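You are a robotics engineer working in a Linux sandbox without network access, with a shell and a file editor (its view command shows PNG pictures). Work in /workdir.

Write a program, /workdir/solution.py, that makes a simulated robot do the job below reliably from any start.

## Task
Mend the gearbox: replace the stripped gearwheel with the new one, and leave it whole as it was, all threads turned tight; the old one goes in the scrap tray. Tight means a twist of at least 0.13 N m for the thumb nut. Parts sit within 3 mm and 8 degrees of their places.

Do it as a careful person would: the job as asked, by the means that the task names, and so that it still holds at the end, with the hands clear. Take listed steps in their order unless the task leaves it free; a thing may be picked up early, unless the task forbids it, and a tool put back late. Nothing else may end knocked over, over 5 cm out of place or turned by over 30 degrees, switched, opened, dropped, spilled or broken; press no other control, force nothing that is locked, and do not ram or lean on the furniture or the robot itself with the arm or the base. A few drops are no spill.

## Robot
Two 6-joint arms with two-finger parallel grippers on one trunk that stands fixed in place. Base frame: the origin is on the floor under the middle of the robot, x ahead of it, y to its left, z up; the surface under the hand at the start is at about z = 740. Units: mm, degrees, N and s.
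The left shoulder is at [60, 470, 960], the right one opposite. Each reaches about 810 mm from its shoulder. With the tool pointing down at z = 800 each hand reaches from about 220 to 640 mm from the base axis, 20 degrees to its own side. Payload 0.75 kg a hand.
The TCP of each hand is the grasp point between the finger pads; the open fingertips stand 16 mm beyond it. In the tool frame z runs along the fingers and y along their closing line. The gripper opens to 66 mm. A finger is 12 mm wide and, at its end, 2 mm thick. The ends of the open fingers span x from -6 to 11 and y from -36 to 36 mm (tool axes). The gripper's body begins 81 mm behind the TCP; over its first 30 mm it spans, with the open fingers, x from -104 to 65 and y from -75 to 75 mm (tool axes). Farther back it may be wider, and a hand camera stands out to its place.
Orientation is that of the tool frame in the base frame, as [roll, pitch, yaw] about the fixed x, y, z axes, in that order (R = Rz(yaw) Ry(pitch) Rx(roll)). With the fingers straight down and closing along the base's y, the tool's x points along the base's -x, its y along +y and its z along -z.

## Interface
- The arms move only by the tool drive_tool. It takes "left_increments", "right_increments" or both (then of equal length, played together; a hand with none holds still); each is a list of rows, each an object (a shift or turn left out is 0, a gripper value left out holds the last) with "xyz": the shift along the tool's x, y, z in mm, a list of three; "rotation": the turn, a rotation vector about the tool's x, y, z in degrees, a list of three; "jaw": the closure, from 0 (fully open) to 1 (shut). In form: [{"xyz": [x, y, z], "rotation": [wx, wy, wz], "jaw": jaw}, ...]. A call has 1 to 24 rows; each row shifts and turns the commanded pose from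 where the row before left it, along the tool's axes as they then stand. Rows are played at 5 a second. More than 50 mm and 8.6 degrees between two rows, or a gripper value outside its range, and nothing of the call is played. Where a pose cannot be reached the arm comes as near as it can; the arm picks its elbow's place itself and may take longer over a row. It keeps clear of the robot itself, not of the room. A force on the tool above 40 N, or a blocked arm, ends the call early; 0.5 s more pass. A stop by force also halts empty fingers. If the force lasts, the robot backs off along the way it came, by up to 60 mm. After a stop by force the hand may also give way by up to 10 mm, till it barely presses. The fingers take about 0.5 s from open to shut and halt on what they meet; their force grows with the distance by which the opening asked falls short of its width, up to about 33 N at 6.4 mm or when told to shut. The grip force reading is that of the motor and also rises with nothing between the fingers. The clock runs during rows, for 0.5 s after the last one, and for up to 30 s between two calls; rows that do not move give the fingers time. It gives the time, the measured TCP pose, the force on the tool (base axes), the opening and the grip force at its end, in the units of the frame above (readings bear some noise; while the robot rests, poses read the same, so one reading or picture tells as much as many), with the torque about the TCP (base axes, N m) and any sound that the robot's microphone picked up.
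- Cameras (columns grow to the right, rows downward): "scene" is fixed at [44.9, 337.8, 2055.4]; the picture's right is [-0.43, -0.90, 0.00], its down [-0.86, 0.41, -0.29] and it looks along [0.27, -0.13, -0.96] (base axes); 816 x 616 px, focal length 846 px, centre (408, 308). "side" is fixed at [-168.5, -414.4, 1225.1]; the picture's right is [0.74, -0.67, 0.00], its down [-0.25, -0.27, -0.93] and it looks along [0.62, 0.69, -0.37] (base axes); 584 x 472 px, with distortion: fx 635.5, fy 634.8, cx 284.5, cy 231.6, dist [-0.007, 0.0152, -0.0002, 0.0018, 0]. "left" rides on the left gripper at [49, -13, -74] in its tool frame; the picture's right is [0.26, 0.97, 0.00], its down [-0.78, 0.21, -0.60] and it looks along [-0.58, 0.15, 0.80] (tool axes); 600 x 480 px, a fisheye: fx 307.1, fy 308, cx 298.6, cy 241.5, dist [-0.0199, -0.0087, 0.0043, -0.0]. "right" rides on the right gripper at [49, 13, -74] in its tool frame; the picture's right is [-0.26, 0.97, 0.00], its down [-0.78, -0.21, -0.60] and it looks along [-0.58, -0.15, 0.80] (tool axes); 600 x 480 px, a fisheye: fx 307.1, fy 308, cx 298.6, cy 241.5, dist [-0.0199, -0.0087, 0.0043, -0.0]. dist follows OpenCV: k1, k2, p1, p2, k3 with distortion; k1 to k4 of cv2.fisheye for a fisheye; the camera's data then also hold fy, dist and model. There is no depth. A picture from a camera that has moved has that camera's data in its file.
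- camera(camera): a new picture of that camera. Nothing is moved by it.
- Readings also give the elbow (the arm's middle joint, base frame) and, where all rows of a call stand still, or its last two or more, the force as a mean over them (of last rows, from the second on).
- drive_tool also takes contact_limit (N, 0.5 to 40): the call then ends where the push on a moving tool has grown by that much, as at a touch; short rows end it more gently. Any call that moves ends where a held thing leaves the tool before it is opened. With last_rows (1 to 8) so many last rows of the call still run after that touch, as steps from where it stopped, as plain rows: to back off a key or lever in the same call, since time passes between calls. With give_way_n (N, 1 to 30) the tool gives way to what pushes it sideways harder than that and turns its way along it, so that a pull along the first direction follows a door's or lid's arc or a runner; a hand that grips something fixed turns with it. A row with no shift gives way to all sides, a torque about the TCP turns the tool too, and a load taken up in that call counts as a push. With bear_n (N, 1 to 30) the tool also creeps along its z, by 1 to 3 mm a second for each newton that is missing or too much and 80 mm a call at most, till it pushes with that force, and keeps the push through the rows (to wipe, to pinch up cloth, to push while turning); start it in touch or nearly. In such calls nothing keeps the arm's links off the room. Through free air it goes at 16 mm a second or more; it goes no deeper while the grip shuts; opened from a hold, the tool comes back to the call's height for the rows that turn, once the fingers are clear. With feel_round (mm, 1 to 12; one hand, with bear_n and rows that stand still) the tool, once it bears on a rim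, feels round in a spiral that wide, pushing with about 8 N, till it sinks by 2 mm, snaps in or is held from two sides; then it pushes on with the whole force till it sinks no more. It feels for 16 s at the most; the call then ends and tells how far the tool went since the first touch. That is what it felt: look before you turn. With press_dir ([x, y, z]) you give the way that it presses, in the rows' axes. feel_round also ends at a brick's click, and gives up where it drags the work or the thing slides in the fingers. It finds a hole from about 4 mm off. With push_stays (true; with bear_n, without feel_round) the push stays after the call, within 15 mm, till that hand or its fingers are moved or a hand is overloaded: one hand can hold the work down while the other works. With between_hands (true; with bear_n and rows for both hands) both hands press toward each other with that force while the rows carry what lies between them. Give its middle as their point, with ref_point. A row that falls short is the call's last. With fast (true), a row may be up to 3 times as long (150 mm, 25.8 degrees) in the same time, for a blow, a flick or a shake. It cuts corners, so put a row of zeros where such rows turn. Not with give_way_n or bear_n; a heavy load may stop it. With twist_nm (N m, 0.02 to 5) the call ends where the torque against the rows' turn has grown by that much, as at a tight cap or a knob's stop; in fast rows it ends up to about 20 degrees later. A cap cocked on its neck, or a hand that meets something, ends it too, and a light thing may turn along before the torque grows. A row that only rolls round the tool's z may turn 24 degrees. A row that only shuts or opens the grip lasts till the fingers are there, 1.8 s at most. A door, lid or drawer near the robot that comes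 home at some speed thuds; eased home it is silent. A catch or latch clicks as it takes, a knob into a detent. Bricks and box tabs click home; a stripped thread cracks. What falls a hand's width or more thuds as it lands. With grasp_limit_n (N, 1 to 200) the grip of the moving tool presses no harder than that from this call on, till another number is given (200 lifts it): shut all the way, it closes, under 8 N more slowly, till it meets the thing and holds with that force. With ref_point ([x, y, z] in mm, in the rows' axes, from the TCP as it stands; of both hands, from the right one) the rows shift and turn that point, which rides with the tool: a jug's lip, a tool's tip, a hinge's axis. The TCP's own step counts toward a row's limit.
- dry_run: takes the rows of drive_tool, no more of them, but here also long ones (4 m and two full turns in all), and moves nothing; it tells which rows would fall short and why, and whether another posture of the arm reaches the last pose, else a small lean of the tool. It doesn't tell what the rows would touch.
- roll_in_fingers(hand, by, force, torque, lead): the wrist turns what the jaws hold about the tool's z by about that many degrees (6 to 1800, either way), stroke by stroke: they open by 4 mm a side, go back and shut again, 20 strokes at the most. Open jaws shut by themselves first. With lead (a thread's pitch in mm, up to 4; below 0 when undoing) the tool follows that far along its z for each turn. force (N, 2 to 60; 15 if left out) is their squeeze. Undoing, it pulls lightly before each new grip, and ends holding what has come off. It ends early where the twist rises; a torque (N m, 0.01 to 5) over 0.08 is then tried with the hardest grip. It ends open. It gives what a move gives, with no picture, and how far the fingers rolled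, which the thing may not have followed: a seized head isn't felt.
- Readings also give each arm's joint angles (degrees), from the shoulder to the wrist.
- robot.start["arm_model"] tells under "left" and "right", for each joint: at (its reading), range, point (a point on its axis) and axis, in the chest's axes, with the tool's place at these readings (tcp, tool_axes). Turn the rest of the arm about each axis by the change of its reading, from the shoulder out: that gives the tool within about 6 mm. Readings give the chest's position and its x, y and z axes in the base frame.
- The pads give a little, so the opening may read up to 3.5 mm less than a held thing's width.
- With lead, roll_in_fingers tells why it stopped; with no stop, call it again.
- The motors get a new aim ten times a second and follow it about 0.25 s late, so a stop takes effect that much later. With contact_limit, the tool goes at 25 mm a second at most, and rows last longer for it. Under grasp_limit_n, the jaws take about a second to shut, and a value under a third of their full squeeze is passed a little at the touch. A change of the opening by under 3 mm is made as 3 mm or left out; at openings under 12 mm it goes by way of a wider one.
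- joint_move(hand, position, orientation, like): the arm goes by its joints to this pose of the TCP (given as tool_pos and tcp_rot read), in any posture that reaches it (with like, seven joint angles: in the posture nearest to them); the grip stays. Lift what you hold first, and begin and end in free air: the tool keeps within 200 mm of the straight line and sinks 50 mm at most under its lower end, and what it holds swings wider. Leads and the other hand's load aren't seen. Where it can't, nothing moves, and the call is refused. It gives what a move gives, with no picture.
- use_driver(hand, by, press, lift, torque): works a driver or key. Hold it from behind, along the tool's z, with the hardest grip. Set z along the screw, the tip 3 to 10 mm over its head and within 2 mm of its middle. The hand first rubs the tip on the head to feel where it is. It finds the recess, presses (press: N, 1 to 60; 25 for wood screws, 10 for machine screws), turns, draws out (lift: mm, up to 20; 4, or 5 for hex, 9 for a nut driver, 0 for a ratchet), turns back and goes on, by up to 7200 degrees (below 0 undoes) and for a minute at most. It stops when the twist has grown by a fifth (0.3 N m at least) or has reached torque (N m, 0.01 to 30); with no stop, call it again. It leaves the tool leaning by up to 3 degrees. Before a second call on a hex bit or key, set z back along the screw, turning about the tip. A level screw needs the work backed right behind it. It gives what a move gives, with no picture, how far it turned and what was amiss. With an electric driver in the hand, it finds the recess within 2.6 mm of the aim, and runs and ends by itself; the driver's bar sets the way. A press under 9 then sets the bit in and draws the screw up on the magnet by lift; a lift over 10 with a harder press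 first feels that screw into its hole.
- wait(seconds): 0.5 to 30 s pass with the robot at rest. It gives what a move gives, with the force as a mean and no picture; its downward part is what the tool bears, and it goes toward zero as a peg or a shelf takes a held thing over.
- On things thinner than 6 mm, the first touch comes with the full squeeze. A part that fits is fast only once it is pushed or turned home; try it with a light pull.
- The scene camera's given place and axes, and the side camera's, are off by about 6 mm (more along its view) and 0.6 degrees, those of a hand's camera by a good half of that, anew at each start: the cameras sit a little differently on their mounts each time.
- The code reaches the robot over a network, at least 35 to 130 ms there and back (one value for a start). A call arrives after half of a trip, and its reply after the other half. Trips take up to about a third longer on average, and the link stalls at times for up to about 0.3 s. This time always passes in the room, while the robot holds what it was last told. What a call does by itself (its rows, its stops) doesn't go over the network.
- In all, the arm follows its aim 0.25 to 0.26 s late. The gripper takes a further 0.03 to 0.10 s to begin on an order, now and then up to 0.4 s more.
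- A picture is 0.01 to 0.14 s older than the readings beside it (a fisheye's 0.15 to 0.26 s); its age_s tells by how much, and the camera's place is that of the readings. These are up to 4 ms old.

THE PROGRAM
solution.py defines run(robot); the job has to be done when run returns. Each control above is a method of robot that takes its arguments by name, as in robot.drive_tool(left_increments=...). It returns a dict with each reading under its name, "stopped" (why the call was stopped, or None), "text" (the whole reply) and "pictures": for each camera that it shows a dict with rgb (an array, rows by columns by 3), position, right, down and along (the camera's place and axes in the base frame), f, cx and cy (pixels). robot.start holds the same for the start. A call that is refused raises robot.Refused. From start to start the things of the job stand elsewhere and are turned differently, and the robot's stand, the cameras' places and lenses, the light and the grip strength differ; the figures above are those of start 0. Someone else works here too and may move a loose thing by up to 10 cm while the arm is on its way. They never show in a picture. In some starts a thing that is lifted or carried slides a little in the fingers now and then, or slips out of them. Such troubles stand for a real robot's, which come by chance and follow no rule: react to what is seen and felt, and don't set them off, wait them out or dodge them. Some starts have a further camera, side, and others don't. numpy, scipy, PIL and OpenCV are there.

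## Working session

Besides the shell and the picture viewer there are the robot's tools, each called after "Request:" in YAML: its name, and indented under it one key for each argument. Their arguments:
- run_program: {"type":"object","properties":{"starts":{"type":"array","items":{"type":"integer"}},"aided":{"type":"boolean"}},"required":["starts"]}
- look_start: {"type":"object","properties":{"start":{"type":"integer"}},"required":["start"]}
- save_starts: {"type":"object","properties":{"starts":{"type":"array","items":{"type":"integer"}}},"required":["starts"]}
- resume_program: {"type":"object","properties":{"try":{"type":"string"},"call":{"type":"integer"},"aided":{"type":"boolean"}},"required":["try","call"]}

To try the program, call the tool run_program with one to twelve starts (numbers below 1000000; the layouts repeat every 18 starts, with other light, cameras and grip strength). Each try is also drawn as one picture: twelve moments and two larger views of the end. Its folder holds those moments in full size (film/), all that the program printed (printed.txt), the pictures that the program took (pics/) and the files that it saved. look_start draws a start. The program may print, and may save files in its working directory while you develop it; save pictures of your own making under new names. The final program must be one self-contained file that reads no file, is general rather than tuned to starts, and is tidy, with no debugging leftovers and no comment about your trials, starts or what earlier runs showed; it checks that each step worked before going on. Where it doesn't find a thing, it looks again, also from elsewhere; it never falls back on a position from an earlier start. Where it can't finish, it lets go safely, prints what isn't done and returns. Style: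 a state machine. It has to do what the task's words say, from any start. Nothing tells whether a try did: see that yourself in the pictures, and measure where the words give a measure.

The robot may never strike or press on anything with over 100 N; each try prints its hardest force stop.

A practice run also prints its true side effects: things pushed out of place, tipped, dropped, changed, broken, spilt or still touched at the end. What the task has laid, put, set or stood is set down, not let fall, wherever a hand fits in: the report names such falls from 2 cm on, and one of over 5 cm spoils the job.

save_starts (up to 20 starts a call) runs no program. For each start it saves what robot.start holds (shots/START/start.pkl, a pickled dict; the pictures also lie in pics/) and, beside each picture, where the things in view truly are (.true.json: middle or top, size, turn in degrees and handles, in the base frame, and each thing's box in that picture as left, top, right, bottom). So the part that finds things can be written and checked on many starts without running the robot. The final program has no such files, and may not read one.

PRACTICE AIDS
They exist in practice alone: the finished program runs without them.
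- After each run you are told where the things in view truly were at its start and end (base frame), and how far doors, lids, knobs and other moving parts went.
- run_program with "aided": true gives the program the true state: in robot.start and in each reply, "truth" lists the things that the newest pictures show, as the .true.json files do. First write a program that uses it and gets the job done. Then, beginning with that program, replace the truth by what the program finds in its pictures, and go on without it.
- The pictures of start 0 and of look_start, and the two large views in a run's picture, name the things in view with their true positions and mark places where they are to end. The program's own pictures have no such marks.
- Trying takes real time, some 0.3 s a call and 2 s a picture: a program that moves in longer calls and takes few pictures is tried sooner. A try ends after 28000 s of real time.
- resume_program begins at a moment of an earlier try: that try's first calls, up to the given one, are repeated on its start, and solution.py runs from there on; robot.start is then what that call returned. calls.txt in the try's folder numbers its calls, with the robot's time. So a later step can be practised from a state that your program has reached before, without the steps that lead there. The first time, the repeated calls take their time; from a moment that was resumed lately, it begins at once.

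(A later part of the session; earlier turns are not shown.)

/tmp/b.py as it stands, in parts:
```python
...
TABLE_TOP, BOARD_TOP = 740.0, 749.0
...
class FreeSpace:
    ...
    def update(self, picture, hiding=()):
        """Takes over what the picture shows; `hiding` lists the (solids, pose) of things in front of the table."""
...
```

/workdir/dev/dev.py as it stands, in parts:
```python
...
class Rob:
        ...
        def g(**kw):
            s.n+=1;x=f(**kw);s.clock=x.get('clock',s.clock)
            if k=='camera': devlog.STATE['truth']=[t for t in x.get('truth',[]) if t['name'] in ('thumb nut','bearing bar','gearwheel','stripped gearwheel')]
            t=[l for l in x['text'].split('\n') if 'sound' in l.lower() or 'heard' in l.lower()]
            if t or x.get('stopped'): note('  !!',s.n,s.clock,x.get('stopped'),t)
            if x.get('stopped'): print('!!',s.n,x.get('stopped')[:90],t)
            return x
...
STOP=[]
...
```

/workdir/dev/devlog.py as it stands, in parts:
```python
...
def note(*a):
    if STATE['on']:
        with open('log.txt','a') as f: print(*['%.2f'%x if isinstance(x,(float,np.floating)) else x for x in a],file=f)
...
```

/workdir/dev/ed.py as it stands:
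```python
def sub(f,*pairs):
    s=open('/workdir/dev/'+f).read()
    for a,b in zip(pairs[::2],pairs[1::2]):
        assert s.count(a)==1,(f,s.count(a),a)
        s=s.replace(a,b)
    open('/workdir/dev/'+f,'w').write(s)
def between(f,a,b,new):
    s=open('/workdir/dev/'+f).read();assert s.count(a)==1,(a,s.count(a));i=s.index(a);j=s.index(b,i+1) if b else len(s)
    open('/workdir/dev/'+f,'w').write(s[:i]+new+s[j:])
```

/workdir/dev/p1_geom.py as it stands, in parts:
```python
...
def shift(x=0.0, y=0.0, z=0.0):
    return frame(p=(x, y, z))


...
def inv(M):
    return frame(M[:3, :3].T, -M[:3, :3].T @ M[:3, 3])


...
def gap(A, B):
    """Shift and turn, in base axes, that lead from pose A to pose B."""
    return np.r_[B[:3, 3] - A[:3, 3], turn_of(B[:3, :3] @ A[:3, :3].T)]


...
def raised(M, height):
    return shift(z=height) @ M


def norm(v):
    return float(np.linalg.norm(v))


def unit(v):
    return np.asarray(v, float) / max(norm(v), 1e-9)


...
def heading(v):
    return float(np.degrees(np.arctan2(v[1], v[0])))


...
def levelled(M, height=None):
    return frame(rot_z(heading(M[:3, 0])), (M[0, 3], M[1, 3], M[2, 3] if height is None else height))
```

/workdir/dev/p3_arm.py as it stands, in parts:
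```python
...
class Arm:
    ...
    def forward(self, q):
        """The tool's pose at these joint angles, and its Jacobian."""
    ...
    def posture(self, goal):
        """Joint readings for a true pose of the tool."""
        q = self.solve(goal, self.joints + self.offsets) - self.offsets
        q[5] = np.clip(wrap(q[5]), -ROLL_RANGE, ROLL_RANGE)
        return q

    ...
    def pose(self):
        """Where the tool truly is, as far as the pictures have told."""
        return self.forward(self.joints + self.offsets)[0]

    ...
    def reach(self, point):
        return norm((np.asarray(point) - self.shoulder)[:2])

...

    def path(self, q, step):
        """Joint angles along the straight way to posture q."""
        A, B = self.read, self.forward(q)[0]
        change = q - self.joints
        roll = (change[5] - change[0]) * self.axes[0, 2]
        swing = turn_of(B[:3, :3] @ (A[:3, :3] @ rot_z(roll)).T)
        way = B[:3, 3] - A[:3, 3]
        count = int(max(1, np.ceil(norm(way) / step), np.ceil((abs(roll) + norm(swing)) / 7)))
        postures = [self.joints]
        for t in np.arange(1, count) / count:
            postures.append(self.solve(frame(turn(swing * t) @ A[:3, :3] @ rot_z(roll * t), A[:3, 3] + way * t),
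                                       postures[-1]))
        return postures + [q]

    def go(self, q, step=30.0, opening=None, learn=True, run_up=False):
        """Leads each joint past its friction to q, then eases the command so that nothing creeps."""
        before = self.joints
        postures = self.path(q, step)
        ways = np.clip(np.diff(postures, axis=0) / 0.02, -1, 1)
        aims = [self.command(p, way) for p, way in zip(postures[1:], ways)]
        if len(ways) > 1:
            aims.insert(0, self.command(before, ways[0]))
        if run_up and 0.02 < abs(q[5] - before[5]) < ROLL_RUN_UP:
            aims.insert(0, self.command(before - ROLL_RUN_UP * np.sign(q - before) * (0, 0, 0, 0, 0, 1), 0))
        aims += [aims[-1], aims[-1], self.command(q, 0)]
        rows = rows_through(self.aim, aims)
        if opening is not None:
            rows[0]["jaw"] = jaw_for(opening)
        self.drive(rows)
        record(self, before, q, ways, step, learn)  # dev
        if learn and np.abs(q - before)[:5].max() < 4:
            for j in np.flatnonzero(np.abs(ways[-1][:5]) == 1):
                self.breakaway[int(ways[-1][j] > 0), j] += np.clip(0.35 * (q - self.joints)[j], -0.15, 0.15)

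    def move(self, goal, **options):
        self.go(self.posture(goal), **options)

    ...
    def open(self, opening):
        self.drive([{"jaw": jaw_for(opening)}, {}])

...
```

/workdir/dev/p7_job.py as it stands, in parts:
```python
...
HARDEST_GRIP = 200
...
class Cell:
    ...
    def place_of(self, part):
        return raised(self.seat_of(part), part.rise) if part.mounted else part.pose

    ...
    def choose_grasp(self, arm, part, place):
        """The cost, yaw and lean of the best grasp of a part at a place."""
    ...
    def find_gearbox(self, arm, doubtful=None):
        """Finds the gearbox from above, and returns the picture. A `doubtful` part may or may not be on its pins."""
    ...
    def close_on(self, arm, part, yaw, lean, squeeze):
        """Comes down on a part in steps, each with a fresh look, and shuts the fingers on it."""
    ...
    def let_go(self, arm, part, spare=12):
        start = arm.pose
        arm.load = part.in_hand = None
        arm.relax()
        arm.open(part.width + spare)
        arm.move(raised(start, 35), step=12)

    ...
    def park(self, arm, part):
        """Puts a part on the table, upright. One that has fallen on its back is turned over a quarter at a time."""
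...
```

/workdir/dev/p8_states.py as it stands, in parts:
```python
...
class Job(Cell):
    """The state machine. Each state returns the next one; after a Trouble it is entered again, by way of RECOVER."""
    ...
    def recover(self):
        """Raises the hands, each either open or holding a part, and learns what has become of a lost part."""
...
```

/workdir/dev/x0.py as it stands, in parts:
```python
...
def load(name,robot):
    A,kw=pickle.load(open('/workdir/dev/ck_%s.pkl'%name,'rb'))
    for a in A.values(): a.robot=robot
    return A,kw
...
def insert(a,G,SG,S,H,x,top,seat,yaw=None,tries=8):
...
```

View /tmp/a.png

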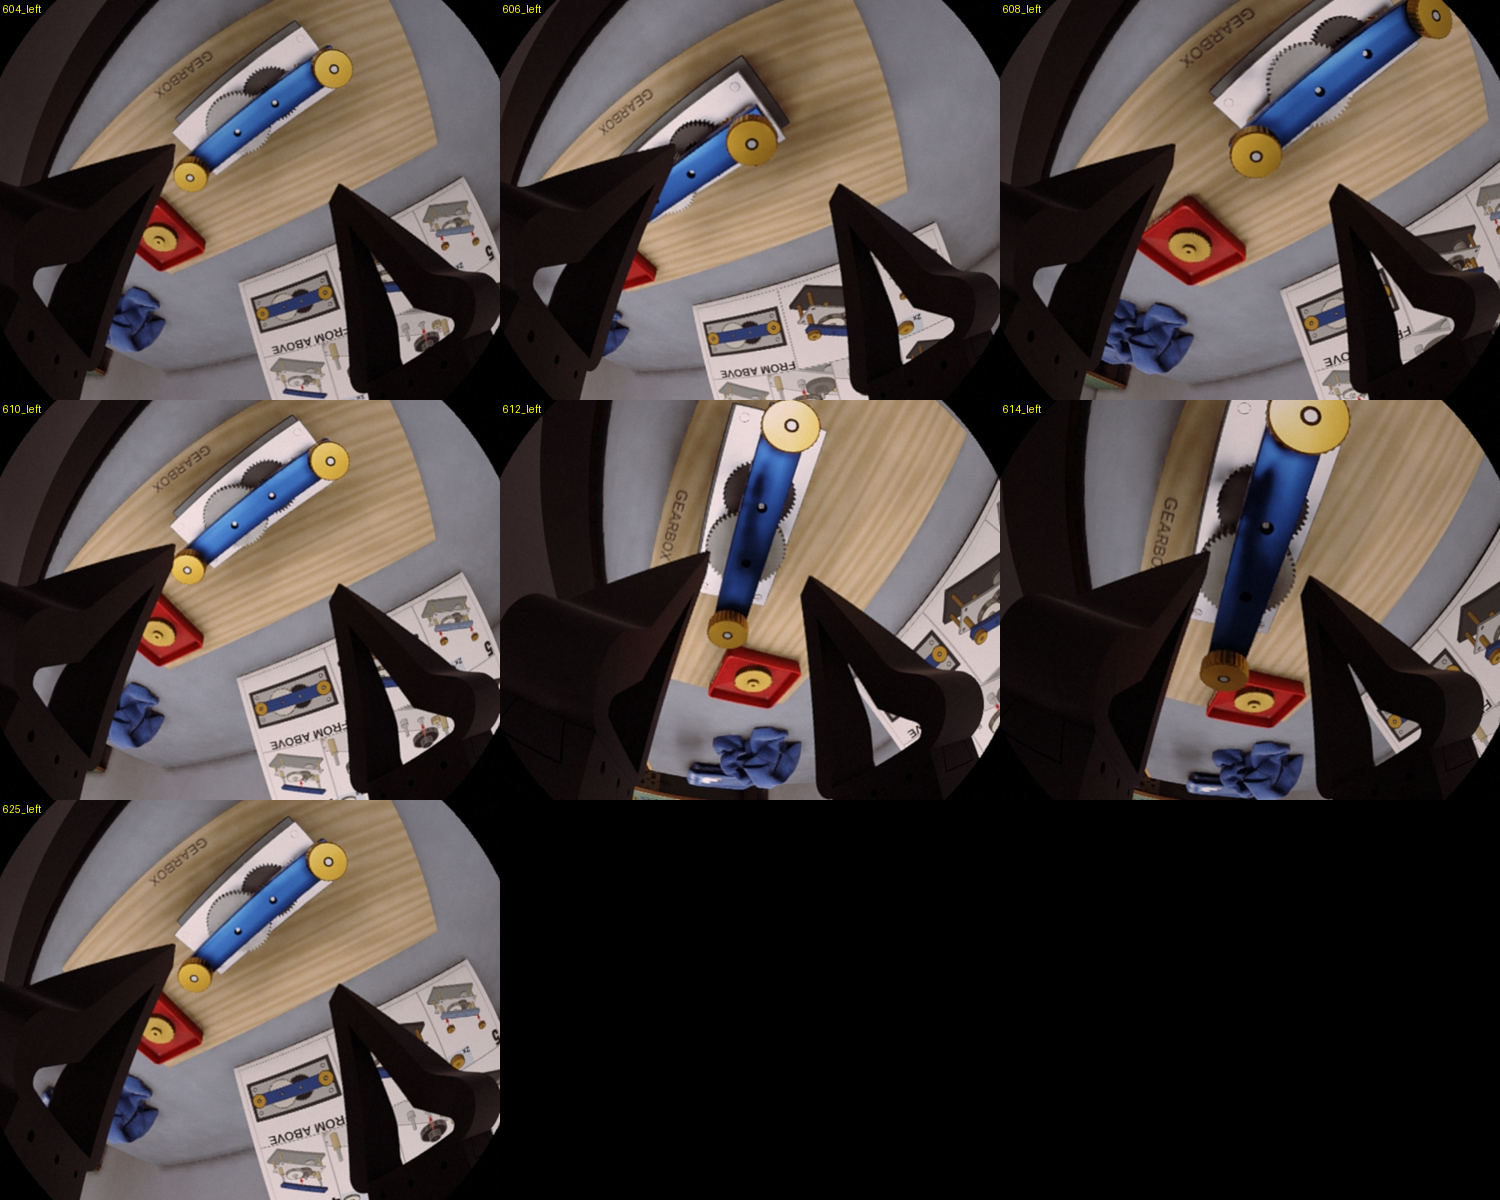

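```bash
cd /workdir/dev; grep -n -A40 "    def path" p3_arm.py; python - <<'E'
from ed import sub
sub('p3_arm.py','''    def path(self, q, step):
        """Joint angles along the straight way to posture q."""
        A, B = self.read, self.forward(q)[0]
        change = q - self.joints
''','''    def path(self, start, q, step):
        """Joint angles along the straight way from one posture to another."""
        A, B = self.forward(start)[0], self.forward(q)[0]
        change = q - start
''','''        postures = [self.joints]
''','''        postures = [start]
''','''learn=True, run_up=False):
        """Leads each joint past its friction to q, then eases the command so that nothing creeps."""
        before = self.joints
        postures = self.path(q, step)
''','''learn=True, run_up=False, start=None):
        """Leads each joint past its friction to q, then eases the command so that nothing creeps.

        The way begins where the arm stands or, so as to keep up a pull, at the posture `start`.
        """
        before = self.joints if start is None else start
        postures = self.path(before, q, step)
''')
E
cat >> dev.py <<'E'
# ---- sliding the gearbox to and fro
def slides(robot,variants):
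    STOP[:]=['DRAW_NEAR'];job=Job(Rob(robot))
    try: job.run()
    except SystemExit: pass
    STOP[:]=[];arm,bar=job.left,job.bar
    job.park(arm,job.new_gear)
    def true():
        T={t['name']:t for t in job.robot.camera(camera='scene').get('truth',[])}
        T.update({t['name']:t for t in job.robot.camera(camera='left').get('truth',[])})
        b=T.get('scrap tray') or T.get('scrap top');g=T.get('gearbox bed')
        return (np.array(b['centre'][:2]) if b else np.full(2,np.nan)),(np.array(g['centre']+[g['tilt']]) if g else np.full(4,np.nan))
    def slide(target,keep,lift):
        job.find_gearbox(arm)
        farther=max(job.box,target,key=lambda pose:arm.reach(pose[:3,3]))
        here,job.box=job.box,farther
        _,yaw,lean=job.choose_grasp(arm,bar,job.place_of(bar));job.box=here
        b0,g0=true()
        job.close_on(arm,bar,yaw+heading(here[:3,0])-heading(farther[:3,0]),lean,HARDEST_GRIP)
        hold=inv(job.box)@arm.pose
        f=lambda pose:arm.posture(raised(pose@hold,lift*(arm.reach(pose[:3,3])/470)**2))
        try:
            q=f(job.box);arm.go(q,step=3,learn=False);z0=gap(job.box@hold,arm.pose)[2];_,g1=true()
            arm.go(f(target),step=6,learn=False,start=q if keep else None);e=gap(target@hold,arm.pose);_,g2=true()
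            arm.move(raised(target@hold,-1),step=3,learn=False)
        finally: job.box=levelled(arm.pose@inv(hold),BOARD_TOP)
        job.let_go(arm,bar,20);job.find_gearbox(arm)
        b1,g3=true()
        note('SLIDE',keep,lift,'reach %.0f>%.0f'%(arm.reach(here[:3,3]),arm.reach(target[:3,3])),'lean',lean,'board',norm(b1-b0),'z0',z0,g1[2:],'end',e[:3],g2[2:],'miss',gap(job.box,target)[[0,1,5]])
    home=job.home;u=unit((arm.shoulder-home[:3,3])*(0,1,0))
    for keep,lift in variants:
        for d in (25,0,min(70,max(30,(arm.reach(home[:3,3])-400))),0):
            try: slide(shift(*(u*d))@home,keep,lift)
            except Trouble as t: note('SLIDE trouble',t);job.recover()
E
cat > ../solution.py <<'E'
import sys;sys.path.insert(0,'/workdir/dev')
import dev
def run(robot): dev.slides(robot,[(False,8),(True,8),(True,6),(True,0),(True,8)])
E
python -c "import dev"; python - <<'E'
import json;print(json.load(open('/workdir/shots/0/pics/000_scene.true.json')) if 0 else '')
import glob;f=glob.glob('/workdir/shots/**/*scene*.true.json',recursive=True)[0];print(open(f).read()[:700])
E
```

```text
164:    def path(self, q, step):
165-        """Joint angles along the straight way to posture q."""
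166-        A, B = self.read, self.forward(q)[0]
167-        change = q - self.joints
168-        roll = (change[5] - change[0]) * self.axes[0, 2]
169-        swing = turn_of(B[:3, :3] @ (A[:3, :3] @ rot_z(roll)).T)
170-        way = B[:3, 3] - A[:3, 3]
171-        count = int(max(1, np.ceil(norm(way) / step), np.ceil((abs(roll) + norm(swing)) / 7)))
172-        postures = [self.joints]
173-        for t in np.arange(1, count) / count:
174-            postures.append(self.solve(frame(turn(swing * t) @ A[:3, :3] @ rot_z(roll * t), A[:3, 3] + way * t),
175-                                       postures[-1]))
176-        return postures + [q]
177-
178-    def go(self, q, step=30.0, opening=None, learn=True, run_up=False):
179-        """Leads each joint past its friction to q, then eases the command so that nothing creeps."""
180-        before = self.joints
181-        postures = self.path(q, step)
182-        ways = np.clip(np.diff(postures, axis=0) / 0.02, -1, 1)
183-        aims = [self.command(p, way) for p, way in zip(postures[1:], ways)]
184-        if len(ways) > 1:
185-            aims.insert(0, self.command(before, ways[0]))
186-        if run_up and 0.02 < abs(q[5] - before[5]) < ROLL_RUN_UP:
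187-            aims.insert(0, self.command(before - ROLL_RUN_UP * np.sign(q - before) * (0, 0, 0, 0, 0, 1), 0))
188-        aims += [aims[-1], aims[-1], self.command(q, 0)]
189-        rows = rows_through(self.aim, aims)
190-        if opening is not None:
191-            rows[0]["jaw"] = jaw_for(opening)
192-        self.drive(rows)
193-        record(self, before, q, ways, step, learn)  # dev
194-        if learn and np.abs(q - before)[:5].max() < 4:
195-            for j in np.flatnonzero(np.abs(ways[-1][:5]) == 1):
196-                self.breakaway[int(ways[-1][j] > 0), j] += np.clip(0.35 * (q - self.joints)[j], -0.15, 0.15)
197-
198-    def move(self, goal, **options):
199-        self.go(self.posture(goal), **options)
200-
201-    def settle(self, goal, loose=1.0, tries=6, drift=(0, 0, 0), yaw=3.0):
202-        """Trims the pose with as few joints as will do, since every joint that moves lands a little off.
203-
204-        Before a dip, `drift` is the dip's sideways shift for each mm of height: an error along it does no harm.

{"time_s": 0.0, "things": [{"name": "gearbox bed", "centre": [337.0, 58.0, 799.0], "size": [156.0, 72.0, 101.0], "yaw": -82.0, "tilt": 0, "foot_top_z": [749.0, 850.0], "box": [332, 301, 440, 390]}, {"name": "idler gear", "centre": [335.0, 75.0, 809.0], "size": [43.0, 43.0, 21.0], "yaw": -82.0, "tilt": 0, "foot_top_z": [799.0, 820.0], "box": [363, 328, 390, 358]}, {"name": "gearwheel", "centre": [460.0, 145.0, 757.0], "size": [49.0, 49.0, 16.0], "yaw": 149.0, "tilt": 0, "foot_top_z": [749.0, 765.0], "box": [291, 286, 324, 314]}, {"name": "bearing bar", "centre": [337.0, 58.0, 831.0], "size": [146.0, 22.0, 10.0], "yaw": -82.0, "tilt": 0, "foot_top_z": [826.0, 836.0], "box": [343, 309, 431, 362
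```

Request:
run_program:
  starts: [87,85,17,10,12,7,2,16]
  aided: true

```text
start 87: the program ran to its end; ended at 665 s after 562 calls; force stops 0; side effects: none; picture: runs/047_start87/film.png
truly, at the start (base frame, mm): gearbox bed middle [348.0, 40.0, 799.0], turned -87.0 degrees; idler gear middle [347.0, 57.0, 809.0], turned -87.0 degrees; gearwheel middle [456.0, 52.0, 757.0], turned -11.0 degrees; bearing bar middle [348.0, 40.0, 831.0], turned -87.0 degrees; thumb nut middle [345.0, 102.0, 843.0], turned -87.0 degrees; thumb nut middle [351.0, -22.0, 843.0], turned -87.0 degrees; stripped gearwheel middle [349.0, 23.0, 817.0], turned -87.0 degrees; scrap top [373.0, -165.0, 753.0], turned -99.0 degrees; scrap tray middle [373.0, -165.0, 760.0], turned -99.0 degrees; gearbox work board middle [360.0, 7.0, 744.0], turned -99.0 degrees; gearbox leaflet middle [666.0, 25.0, 873.0], turned -99.0 degrees
truly, at the end (base frame, mm): gearbox bed middle [348.0, 44.0, 799.0], turned -87.0 degrees; idler gear middle [347.0, 61.0, 809.0], turned -87.0 degrees; gearwheel middle [495.0, 431.0, 748.0], turned 165.0 degrees; bearing bar middle [348.0, 44.0, 831.0], turned -87.0 degrees; thumb nut middle [345.0, 106.0, 843.0], turned -87.0 degrees; thumb nut middle [352.0, -18.0, 843.0], turned -87.0 degrees; stripped gearwheel middle [349.0, 27.0, 817.0], turned -87.0 degrees; scrap top [377.0, -172.0, 753.0], turned -99.0 degrees; gearbox work board middle [364.0, 0.0, 744.0], turned -99.0 degrees; blue club t-shirt middle [464.0, -465.0, 775.0], its own corners (two of the hem, then the upper outer ends) [[488.0, -525.0, 741.0], [441.0, -474.0, 741.0], [475.0, -359.0, 741.0], [503.0, -440.0, 741.0]], the middle of its top edge [486.0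, -449.0, 817.0], 17% lying open; scrap tray middle [377.0, -172.0, 760.0], turned -99.0 degrees; gearbox leaflet middle [666.0, 25.0, 873.0], turned -99.0 degrees

start 85: the program ran to its end; ended at 650 s after 559 calls; force stops 0; side effects: none; picture: runs/047_start85/film.png
truly, at the start (base frame, mm): gearbox bed middle [386.0, -8.0, 799.0], turned -121.0 degrees; idler gear middle [395.0, 7.0, 809.0], turned -121.0 degrees; gearwheel middle [422.0, 205.0, 757.0], turned 141.0 degrees; bearing bar middle [386.0, -8.0, 831.0], turned -121.0 degrees; thumb nut middle [418.0, 46.0, 843.0], turned -121.0 degrees; thumb nut middle [354.0, -61.0, 843.0], turned -121.0 degrees; stripped gearwheel middle [377.0, -22.0, 817.0], turned -121.0 degrees; scrap top [395.0, -168.0, 753.0], turned 6.0 degrees; scrap tray middle [395.0, -168.0, 760.0], turned 6.0 degrees; gearbox work board middle [421.0, -19.0, 744.0], turned -91.0 degrees; gearbox leaflet middle [684.0, 8.0, 873.0], turned -83.0 degrees; blue club t-shirt middle [464.0, -465.0, 775.0], its own corners (two of the hem, then the upper outer ends) [[488.0, -525.0, 741.0], [441.0, -474.0, 741.0], [475.0, -359.0, 741.0], [503.0, -440.0, 741.0]], the middle of its top edge [486.0, -449.0, 817.0], 17% lying open
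truly, at the end (base frame, mm): gearbox bed middle [384.0, 1.0, 799.0], turned -121.0 degrees; idler gear middle [392.0, 15.0, 809.0], turned -122.0 degrees; gearwheel middle [506.0, 425.0, 748.0], turned 82.0 degrees; bearing bar middle [384.0, 0.0, 831.0], turned -121.0 degrees; thumb nut middle [415.0, 54.0, 843.0], turned -121.0 degrees; thumb nut middle [352.0, -53.0, 843.0], turned -121.0 degrees; stripped gearwheel middle [375.0, -14.0, 817.0], turned -122.0 degrees; scrap top [396.0, -170.0, 753.0], turned 6.0 degrees; gearbox work board middle [422.0, -20.0, 744.0], turned -91.0 degrees; scrap tray middle [396.0, -170.0, 760.0], turned 6.0 degrees; blue club t-shirt middle [464.0, -465.0, 775.0], its own corners (two of the hem, then the upper outer ends) [[488.0, -525.0, 741.0], [441.0, -474.0, 741.0], [475.0, -359.0, 741.0], [503.0, -440.0, 741.0]], the middle of its top edge [486.0, -449.0, 817.0], 17% lying open; gearbox leaflet middle [684.0, 8.0, 873.0], turned -83.0 degrees

start 17: the program ran to its end; ended at 641 s after 557 calls; force stops 0; side effects: none; picture: runs/047_start17/film.png
truly, at the start (base frame, mm): gearbox bed middle [326.0, 200.0, 799.0], turned -86.0 degrees; idler gear middle [325.0, 217.0, 809.0], turned -86.0 degrees; gearwheel middle [436.0, 254.0, 757.0], turned -82.0 degrees; bearing bar middle [326.0, 200.0, 831.0], turned -86.0 degrees; thumb nut middle [322.0, 262.0, 843.0], turned -86.0 degrees; thumb nut middle [330.0, 138.0, 843.0], turned -86.0 degrees; stripped gearwheel middle [327.0, 183.0, 817.0], turned -86.0 degrees; scrap top [457.0, -46.0, 753.0], turned -12.0 degrees; gearbox work board middle [395.0, 67.0, 744.0], turned -88.0 degrees; scrap tray middle [457.0, -46.0, 760.0],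 turned -12.0 degrees; gearbox leaflet middle [684.0, 144.0, 873.0], turned -101.0 degrees
truly, at the end (base frame, mm): gearbox bed middle [326.0, 203.0, 799.0], turned -86.0 degrees; idler gear middle [325.0, 220.0, 809.0], turned -86.0 degrees; gearwheel middle [510.0, 416.0, 748.0], turned -90.0 degrees; bearing bar middle [326.0, 203.0, 831.0], turned -86.0 degrees; thumb nut middle [322.0, 265.0, 843.0], turned -86.0 degrees; thumb nut middle [331.0, 141.0, 843.0], turned -86.0 degrees; stripped gearwheel middle [327.0, 186.0, 817.0], turned -86.0 degrees; scrap top [459.0, -48.0, 753.0], turned -12.0 degrees; gearbox work board middle [397.0, 64.0, 744.0], turned -88.0 degrees; blue club t-shirt middle [464.0, -465.0, 775.0], its own corners (two of the hem, then the upper outer ends) [[488.0, -525.0, 741.0], [441.0, -474.0, 741.0], [475.0, -359.0, 741.0], [503.0, -440.0, 741.0]], the middle of its top edge [486.0, -449.0, 817.0], 17% lying open; scrap tray middle [459.0, -48.0, 760.0], turned -12.0 degrees; gearbox leaflet middle [684.0, 144.0, 873.0], turned -101.0 degrees

start 10: the program ran to its end; ended at 559 s after 535 calls; force stops 0; side effects: none; picture: runs/047_start10/film.png
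truly, at the start (base frame, mm): gearbox bed middle [412.0, 80.0, 799.0], turned -68.0 degrees; idler gear middle [406.0, 96.0, 809.0], turned -68.0 degrees; gearwheel middle [543.0, 60.0, 757.0], turned -173.0 degrees; bearing bar middle [412.0, 80.0, 831.0], turned -68.0 degrees; thumb nut middle [389.0, 138.0, 843.0], turned -68.0 degrees; thumb nut middle [435.0, 23.0, 843.0], turned -68.0 degrees; stripped gearwheel middle [419.0, 65.0, 817.0], turned -68.0 degrees; scrap top [448.0, -94.0, 753.0], turned 33.0 degrees; scrap tray middle [448.0, -94.0, 760.0], turned 33.0 degrees; gearbox work board middle [431.0, 47.0, 744.0], turned -95.0 degrees; blue club t-shirt middle [514.0, -415.0, 775.0], its own corners (two of the hem, then the upper outer ends) [[538.0, -475.0, 741.0], [491.0, -424.0, 741.0], [525.0, -309.0, 741.0], [553.0, -390.0, 741.0]], the middle of its top edge [536.0, -399.0, 817.0], 17% lying open; gearbox leaflet middle [765.0, 44.0, 873.0], turned -86.0 degrees
truly, at the end (base frame, mm): gearbox bed middle [411.0, 84.0, 799.0], turned -68.0 degrees; idler gear middle [404.0, 100.0, 809.0], turned -68.0 degrees; gearwheel middle [501.0, 421.0, 748.0], turned -109.0 degrees; bearing bar middle [411.0, 84.0, 831.0], turned -68.0 degrees; thumb nut middle [388.0, 142.0, 843.0], turned -68.0 degrees; thumb nut middle [433.0, 26.0, 843.0], turned -68.0 degrees; stripped gearwheel middle [417.0, 68.0, 817.0], turned -68.0 degrees; scrap top [451.0, -97.0, 753.0], turned 33.0 degrees; gearbox work board middle [435.0, 44.0, 744.0], turned -95.0 degrees; scrap tray middle [451.0, -97.0, 760.0], turned 33.0 degrees; blue club t-shirt middle [514.0, -415.0, 775.0], its own corners (two of the hem, then the upper outer ends) [[538.0, -475.0, 741.0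], [491.0, -424.0, 741.0], [525.0, -309.0, 741.0], [553.0, -390.0, 741.0]], the middle of its top edge [536.0, -399.0, 817.0], 17% lying open; gearbox leaflet middle [765.0, 44.0, 873.0], turned -86.0 degrees

start 12: the program ran to its end; ended at 637 s after 559 calls; force stops 0; side effects: none; picture: runs/047_start12/film.png
truly, at the start (base frame, mm): gearbox bed middle [384.0, 77.0, 799.0], turned -83.0 degrees; idler gear middle [382.0, 94.0, 809.0], turned -83.0 degrees; gearwheel middle [411.0, 267.0, 757.0], turned 91.0 degrees; bearing bar middle [384.0, 77.0, 831.0], turned -83.0 degrees; thumb nut middle [377.0, 139.0, 843.0], turned -83.0 degrees; thumb nut middle [392.0, 15.0, 843.0], turned -83.0 degrees; stripped gearwheel middle [386.0, 60.0, 817.0], turned -83.0 degrees; scrap top [398.0, -131.0, 753.0], turned -100.0 degrees; scrap tray middle [398.0, -131.0, 760.0], turned -100.0 degrees; gearbox work board middle [389.0, 42.0, 744.0], turned -100.0 degrees; gearbox leaflet middle [671.0, 192.0, 873.0], turned -90.0 degrees; blue club t-shirt middle [464.0, -415.0, 775.0], its own corners (two of the hem, then the upper outer ends) [[488.0, -475.0, 741.0], [441.0, -424.0, 741.0], [475.0, -309.0, 741.0], [503.0, -390.0, 741.0]], the middle of its top edge [486.0, -399.0, 817.0], 17% lying open
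truly, at the end (base frame, mm): gearbox bed middle [383.0, 81.0, 799.0], turned -83.0 degrees; idler gear middle [381.0, 97.0, 809.0], turned -83.0 degrees; gearwheel middle [508.0, 414.0, 748.0], turned -171.0 degrees; bearing bar middle [383.0, 81.0, 831.0], turned -83.0 degrees; thumb nut middle [375.0, 142.0, 843.0], turned -83.0 degrees; thumb nut middle [390.0, 19.0, 843.0], turned -83.0 degrees; stripped gearwheel middle [385.0, 64.0, 817.0], turned -83.0 degrees; scrap top [402.0, -137.0, 753.0], turned -100.0 degrees; gearbox work board middle [393.0, 36.0, 744.0], turned -100.0 degrees; blue club t-shirt middle [464.0, -415.0, 775.0], its own corners (two of the hem, then the upper outer ends) [[488.0, -475.0, 741.0], [441.0, -424.0, 741.0], [475.0, -309.0, 741.0], [503.0, -390.0, 741.0]], the middle of its top edge [486.0, -399.0, 817.0], 17% lying open; scrap tray middle [402.0, -137.0, 760.0], turned -100.0 degrees; gearbox leaflet middle [671.0, 192.0, 873.0], turned -90.0 degrees

start 7: the program ran to its end; ended at 564 s after 535 calls; force stops 0; side effects: none; picture: runs/047_start7/film.png
truly, at the start (base frame, mm): gearbox bed middle [347.0, 99.0, 799.0], turned -55.0 degrees; idler gear middle [337.0, 112.0, 809.0], turned -55.0 degrees; gearwheel middle [501.0, 230.0, 757.0], turned -21.0 degrees; bearing bar middle [347.0, 99.0, 831.0], turned -55.0 degrees; thumb nut middle [311.0, 149.0, 843.0], turned -55.0 degrees; thumb nut middle [383.0, 48.0, 843.0], turned -55.0 degrees; stripped gearwheel middle [357.0, 85.0, 817.0], turned -55.0 degrees; scrap top [341.0, -84.0, 753.0], turned 92.0 degrees; scrap tray middle [341.0, -84.0, 760.0], turned 92.0 degrees; gearbox work board middle [352.0, 70.0, 744.0], turned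 -101.0 degrees; gearbox leaflet middle [696.0, 15.0, 873.0], turned -96.0 degrees
truly, at the end (base frame, mm): gearbox bed middle [346.0, 102.0, 799.0], turned -55.0 degrees; idler gear middle [336.0, 116.0, 809.0], turned -55.0 degrees; gearwheel middle [507.0, 420.0, 748.0], turned 166.0 degrees; bearing bar middle [346.0, 102.0, 831.0], turned -55.0 degrees; thumb nut middle [310.0, 153.0, 843.0], turned -55.0 degrees; thumb nut middle [382.0, 52.0, 843.0], turned -55.0 degrees; stripped gearwheel middle [356.0, 88.0, 817.0], turned -55.0 degrees; scrap top [364.0, -147.0, 753.0], turned 93.0 degrees; gearbox work board middle [374.0, 8.0, 744.0], turned -100.0 degrees; blue club t-shirt middle [464.0, -465.0, 775.0], its own corners (two of the hem, then the upper outer ends) [[488.0, -525.0, 741.0], [441.0, -474.0, 741.0], [475.0, -359.0, 741.0], [503.0, -440.0, 741.0]], the middle of its top edge [486.0, -449.0, 817.0], 17% lying open; scrap tray middle [364.0, -147.0, 760.0], turned 93.0 degrees; gearbox leaflet middle [696.0, 15.0, 873.0], turned -96.0 degrees

start 2: the program ran to its end; ended at 597 s after 537 calls; force stops 0; side effects: none; picture: runs/047_start2/film.png
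truly, at the start (base frame, mm): gearbox bed middle [351.0, 24.0, 799.0], turned -75.0 degrees; idler gear middle [346.0, 41.0, 809.0], turned -75.0 degrees; gearwheel middle [490.0, 141.0, 757.0], turned -158.0 degrees; bearing bar middle [351.0, 24.0, 831.0], turned -75.0 degrees; thumb nut middle [334.0, 84.0, 843.0], turned -75.0 degrees; thumb nut middle [367.0, -35.0, 843.0], turned -75.0 degrees; stripped gearwheel middle [355.0, 8.0, 817.0], turned -75.0 degrees; scrap top [417.0, -156.0, 753.0], turned -91.0 degrees; scrap tray middle [417.0, -156.0, 760.0], turned -91.0 degrees; gearbox work board middle [381.0, 13.0, 744.0], turned -91.0 degrees
truly, at the end (base frame, mm): gearbox bed middle [351.0, 27.0, 799.0], turned -74.0 degrees; idler gear middle [346.0, 44.0, 809.0], turned -74.0 degrees; gearwheel middle [501.0, 416.0, 748.0], turned -158.0 degrees; bearing bar middle [351.0, 27.0, 831.0], turned -74.0 degrees; thumb nut middle [334.0, 87.0, 843.0], turned -74.0 degrees; thumb nut middle [367.0, -32.0, 843.0], turned -74.0 degrees; stripped gearwheel middle [355.0, 11.0, 817.0], turned -74.0 degrees; scrap top [437.0, -209.0, 753.0], turned -90.0 degrees; gearbox work board middle [399.0, -41.0, 744.0], turned -90.0 degrees; blue club t-shirt middle [464.0, -465.0, 775.0], its own corners (two of the hem, then the upper outer ends) [[488.0, -525.0, 741.0], [441.0, -474.0, 741.0], [475.0, -359.0, 741.0], [503.0, -440.0, 741.0]], the middle of its top edge [486.0, -449.0, 817.0], 17% lying open; scrap tray middle [437.0, -209.0, 760.0], turned -90.0 degrees; gearbox leaflet middle [665.0, 92.0, 873.0], turned -95.0 degrees

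start 16: the program ran to its end; ended at 585 s after 542 calls; force stops 0; side effects: none; picture: runs/047_start16/film.png
truly, at the start (base frame, mm): gearbox bed middle [355.0, 87.0, 799.0], turned -70.0 degrees; idler gear middle [349.0, 103.0, 809.0], turned -70.0 degrees; gearwheel middle [410.0, 245.0, 757.0], turned 40.0 degrees; bearing bar middle [355.0, 87.0, 831.0], turned -70.0 degrees; thumb nut middle [334.0, 146.0, 843.0], turned -70.0 degrees; thumb nut middle [376.0, 29.0, 843.0], turned -70.0 degrees; stripped gearwheel middle [361.0, 71.0, 817.0], turned -70.0 degrees; scrap top [349.0, -108.0, 753.0], turned -14.0 degrees; scrap tray middle [349.0, -108.0, 760.0], turned -14.0 degrees; gearbox work board middle [325.0, 53.0, 744.0], turned -87.0 degrees; gearbox leaflet middle [662.0, 47.0, 873.0], turned -85.0 degrees; tape measure middle [650.0, 604.0, 773.0], turned -115.0 degrees; enamel mug middle [750.0, 514.0, 780.0], turned -40.0 degrees; blue club t-shirt middle [464.0, -415.0, 775.0], its own corners (two of the hem, then the upper outer ends) [[488.0, -475.0, 741.0], [441.0, -424.0, 741.0], [475.0, -309.0, 741.0], [503.0, -390.0, 741.0]], the middle of its top edge [486.0, -399.0, 817.0], 17% lying open
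truly, at the end (base frame, mm): gearbox bed middle [356.0, 91.0, 799.0], turned -70.0 degrees; idler gear middle [350.0, 107.0, 809.0], turned -70.0 degrees; gearwheel middle [510.0, 410.0, 748.0], turned 141.0 degrees; bearing bar middle [356.0, 91.0, 831.0], turned -70.0 degrees; thumb nut middle [335.0, 149.0, 843.0], turned -70.0 degrees; thumb nut middle [377.0, 32.0, 843.0], turned -70.0 degrees; stripped gearwheel middle [362.0, 75.0, 817.0], turned -70.0 degrees; scrap top [366.0, -158.0, 753.0], turned -14.0 degrees; gearbox work board middle [342.0, 3.0, 744.0], turned -87.0 degrees; blue club t-shirt middle [464.0, -415.0, 775.0], its own corners (two of the hem, then the upper outer ends) [[488.0, -475.0, 741.0], [441.0, -424.0, 741.0], [475.0, -309.0, 741.0], [503.0, -390.0, 741.0]], the middle of its top edge [486.0, -399.0, 817.0], 17% lying open; scrap tray middle [366.0, -158.0, 760.0], turned -14.0 degrees; gearbox leaflet middle [662.0, 47.0, 873.0], turned -85.0 degrees
```

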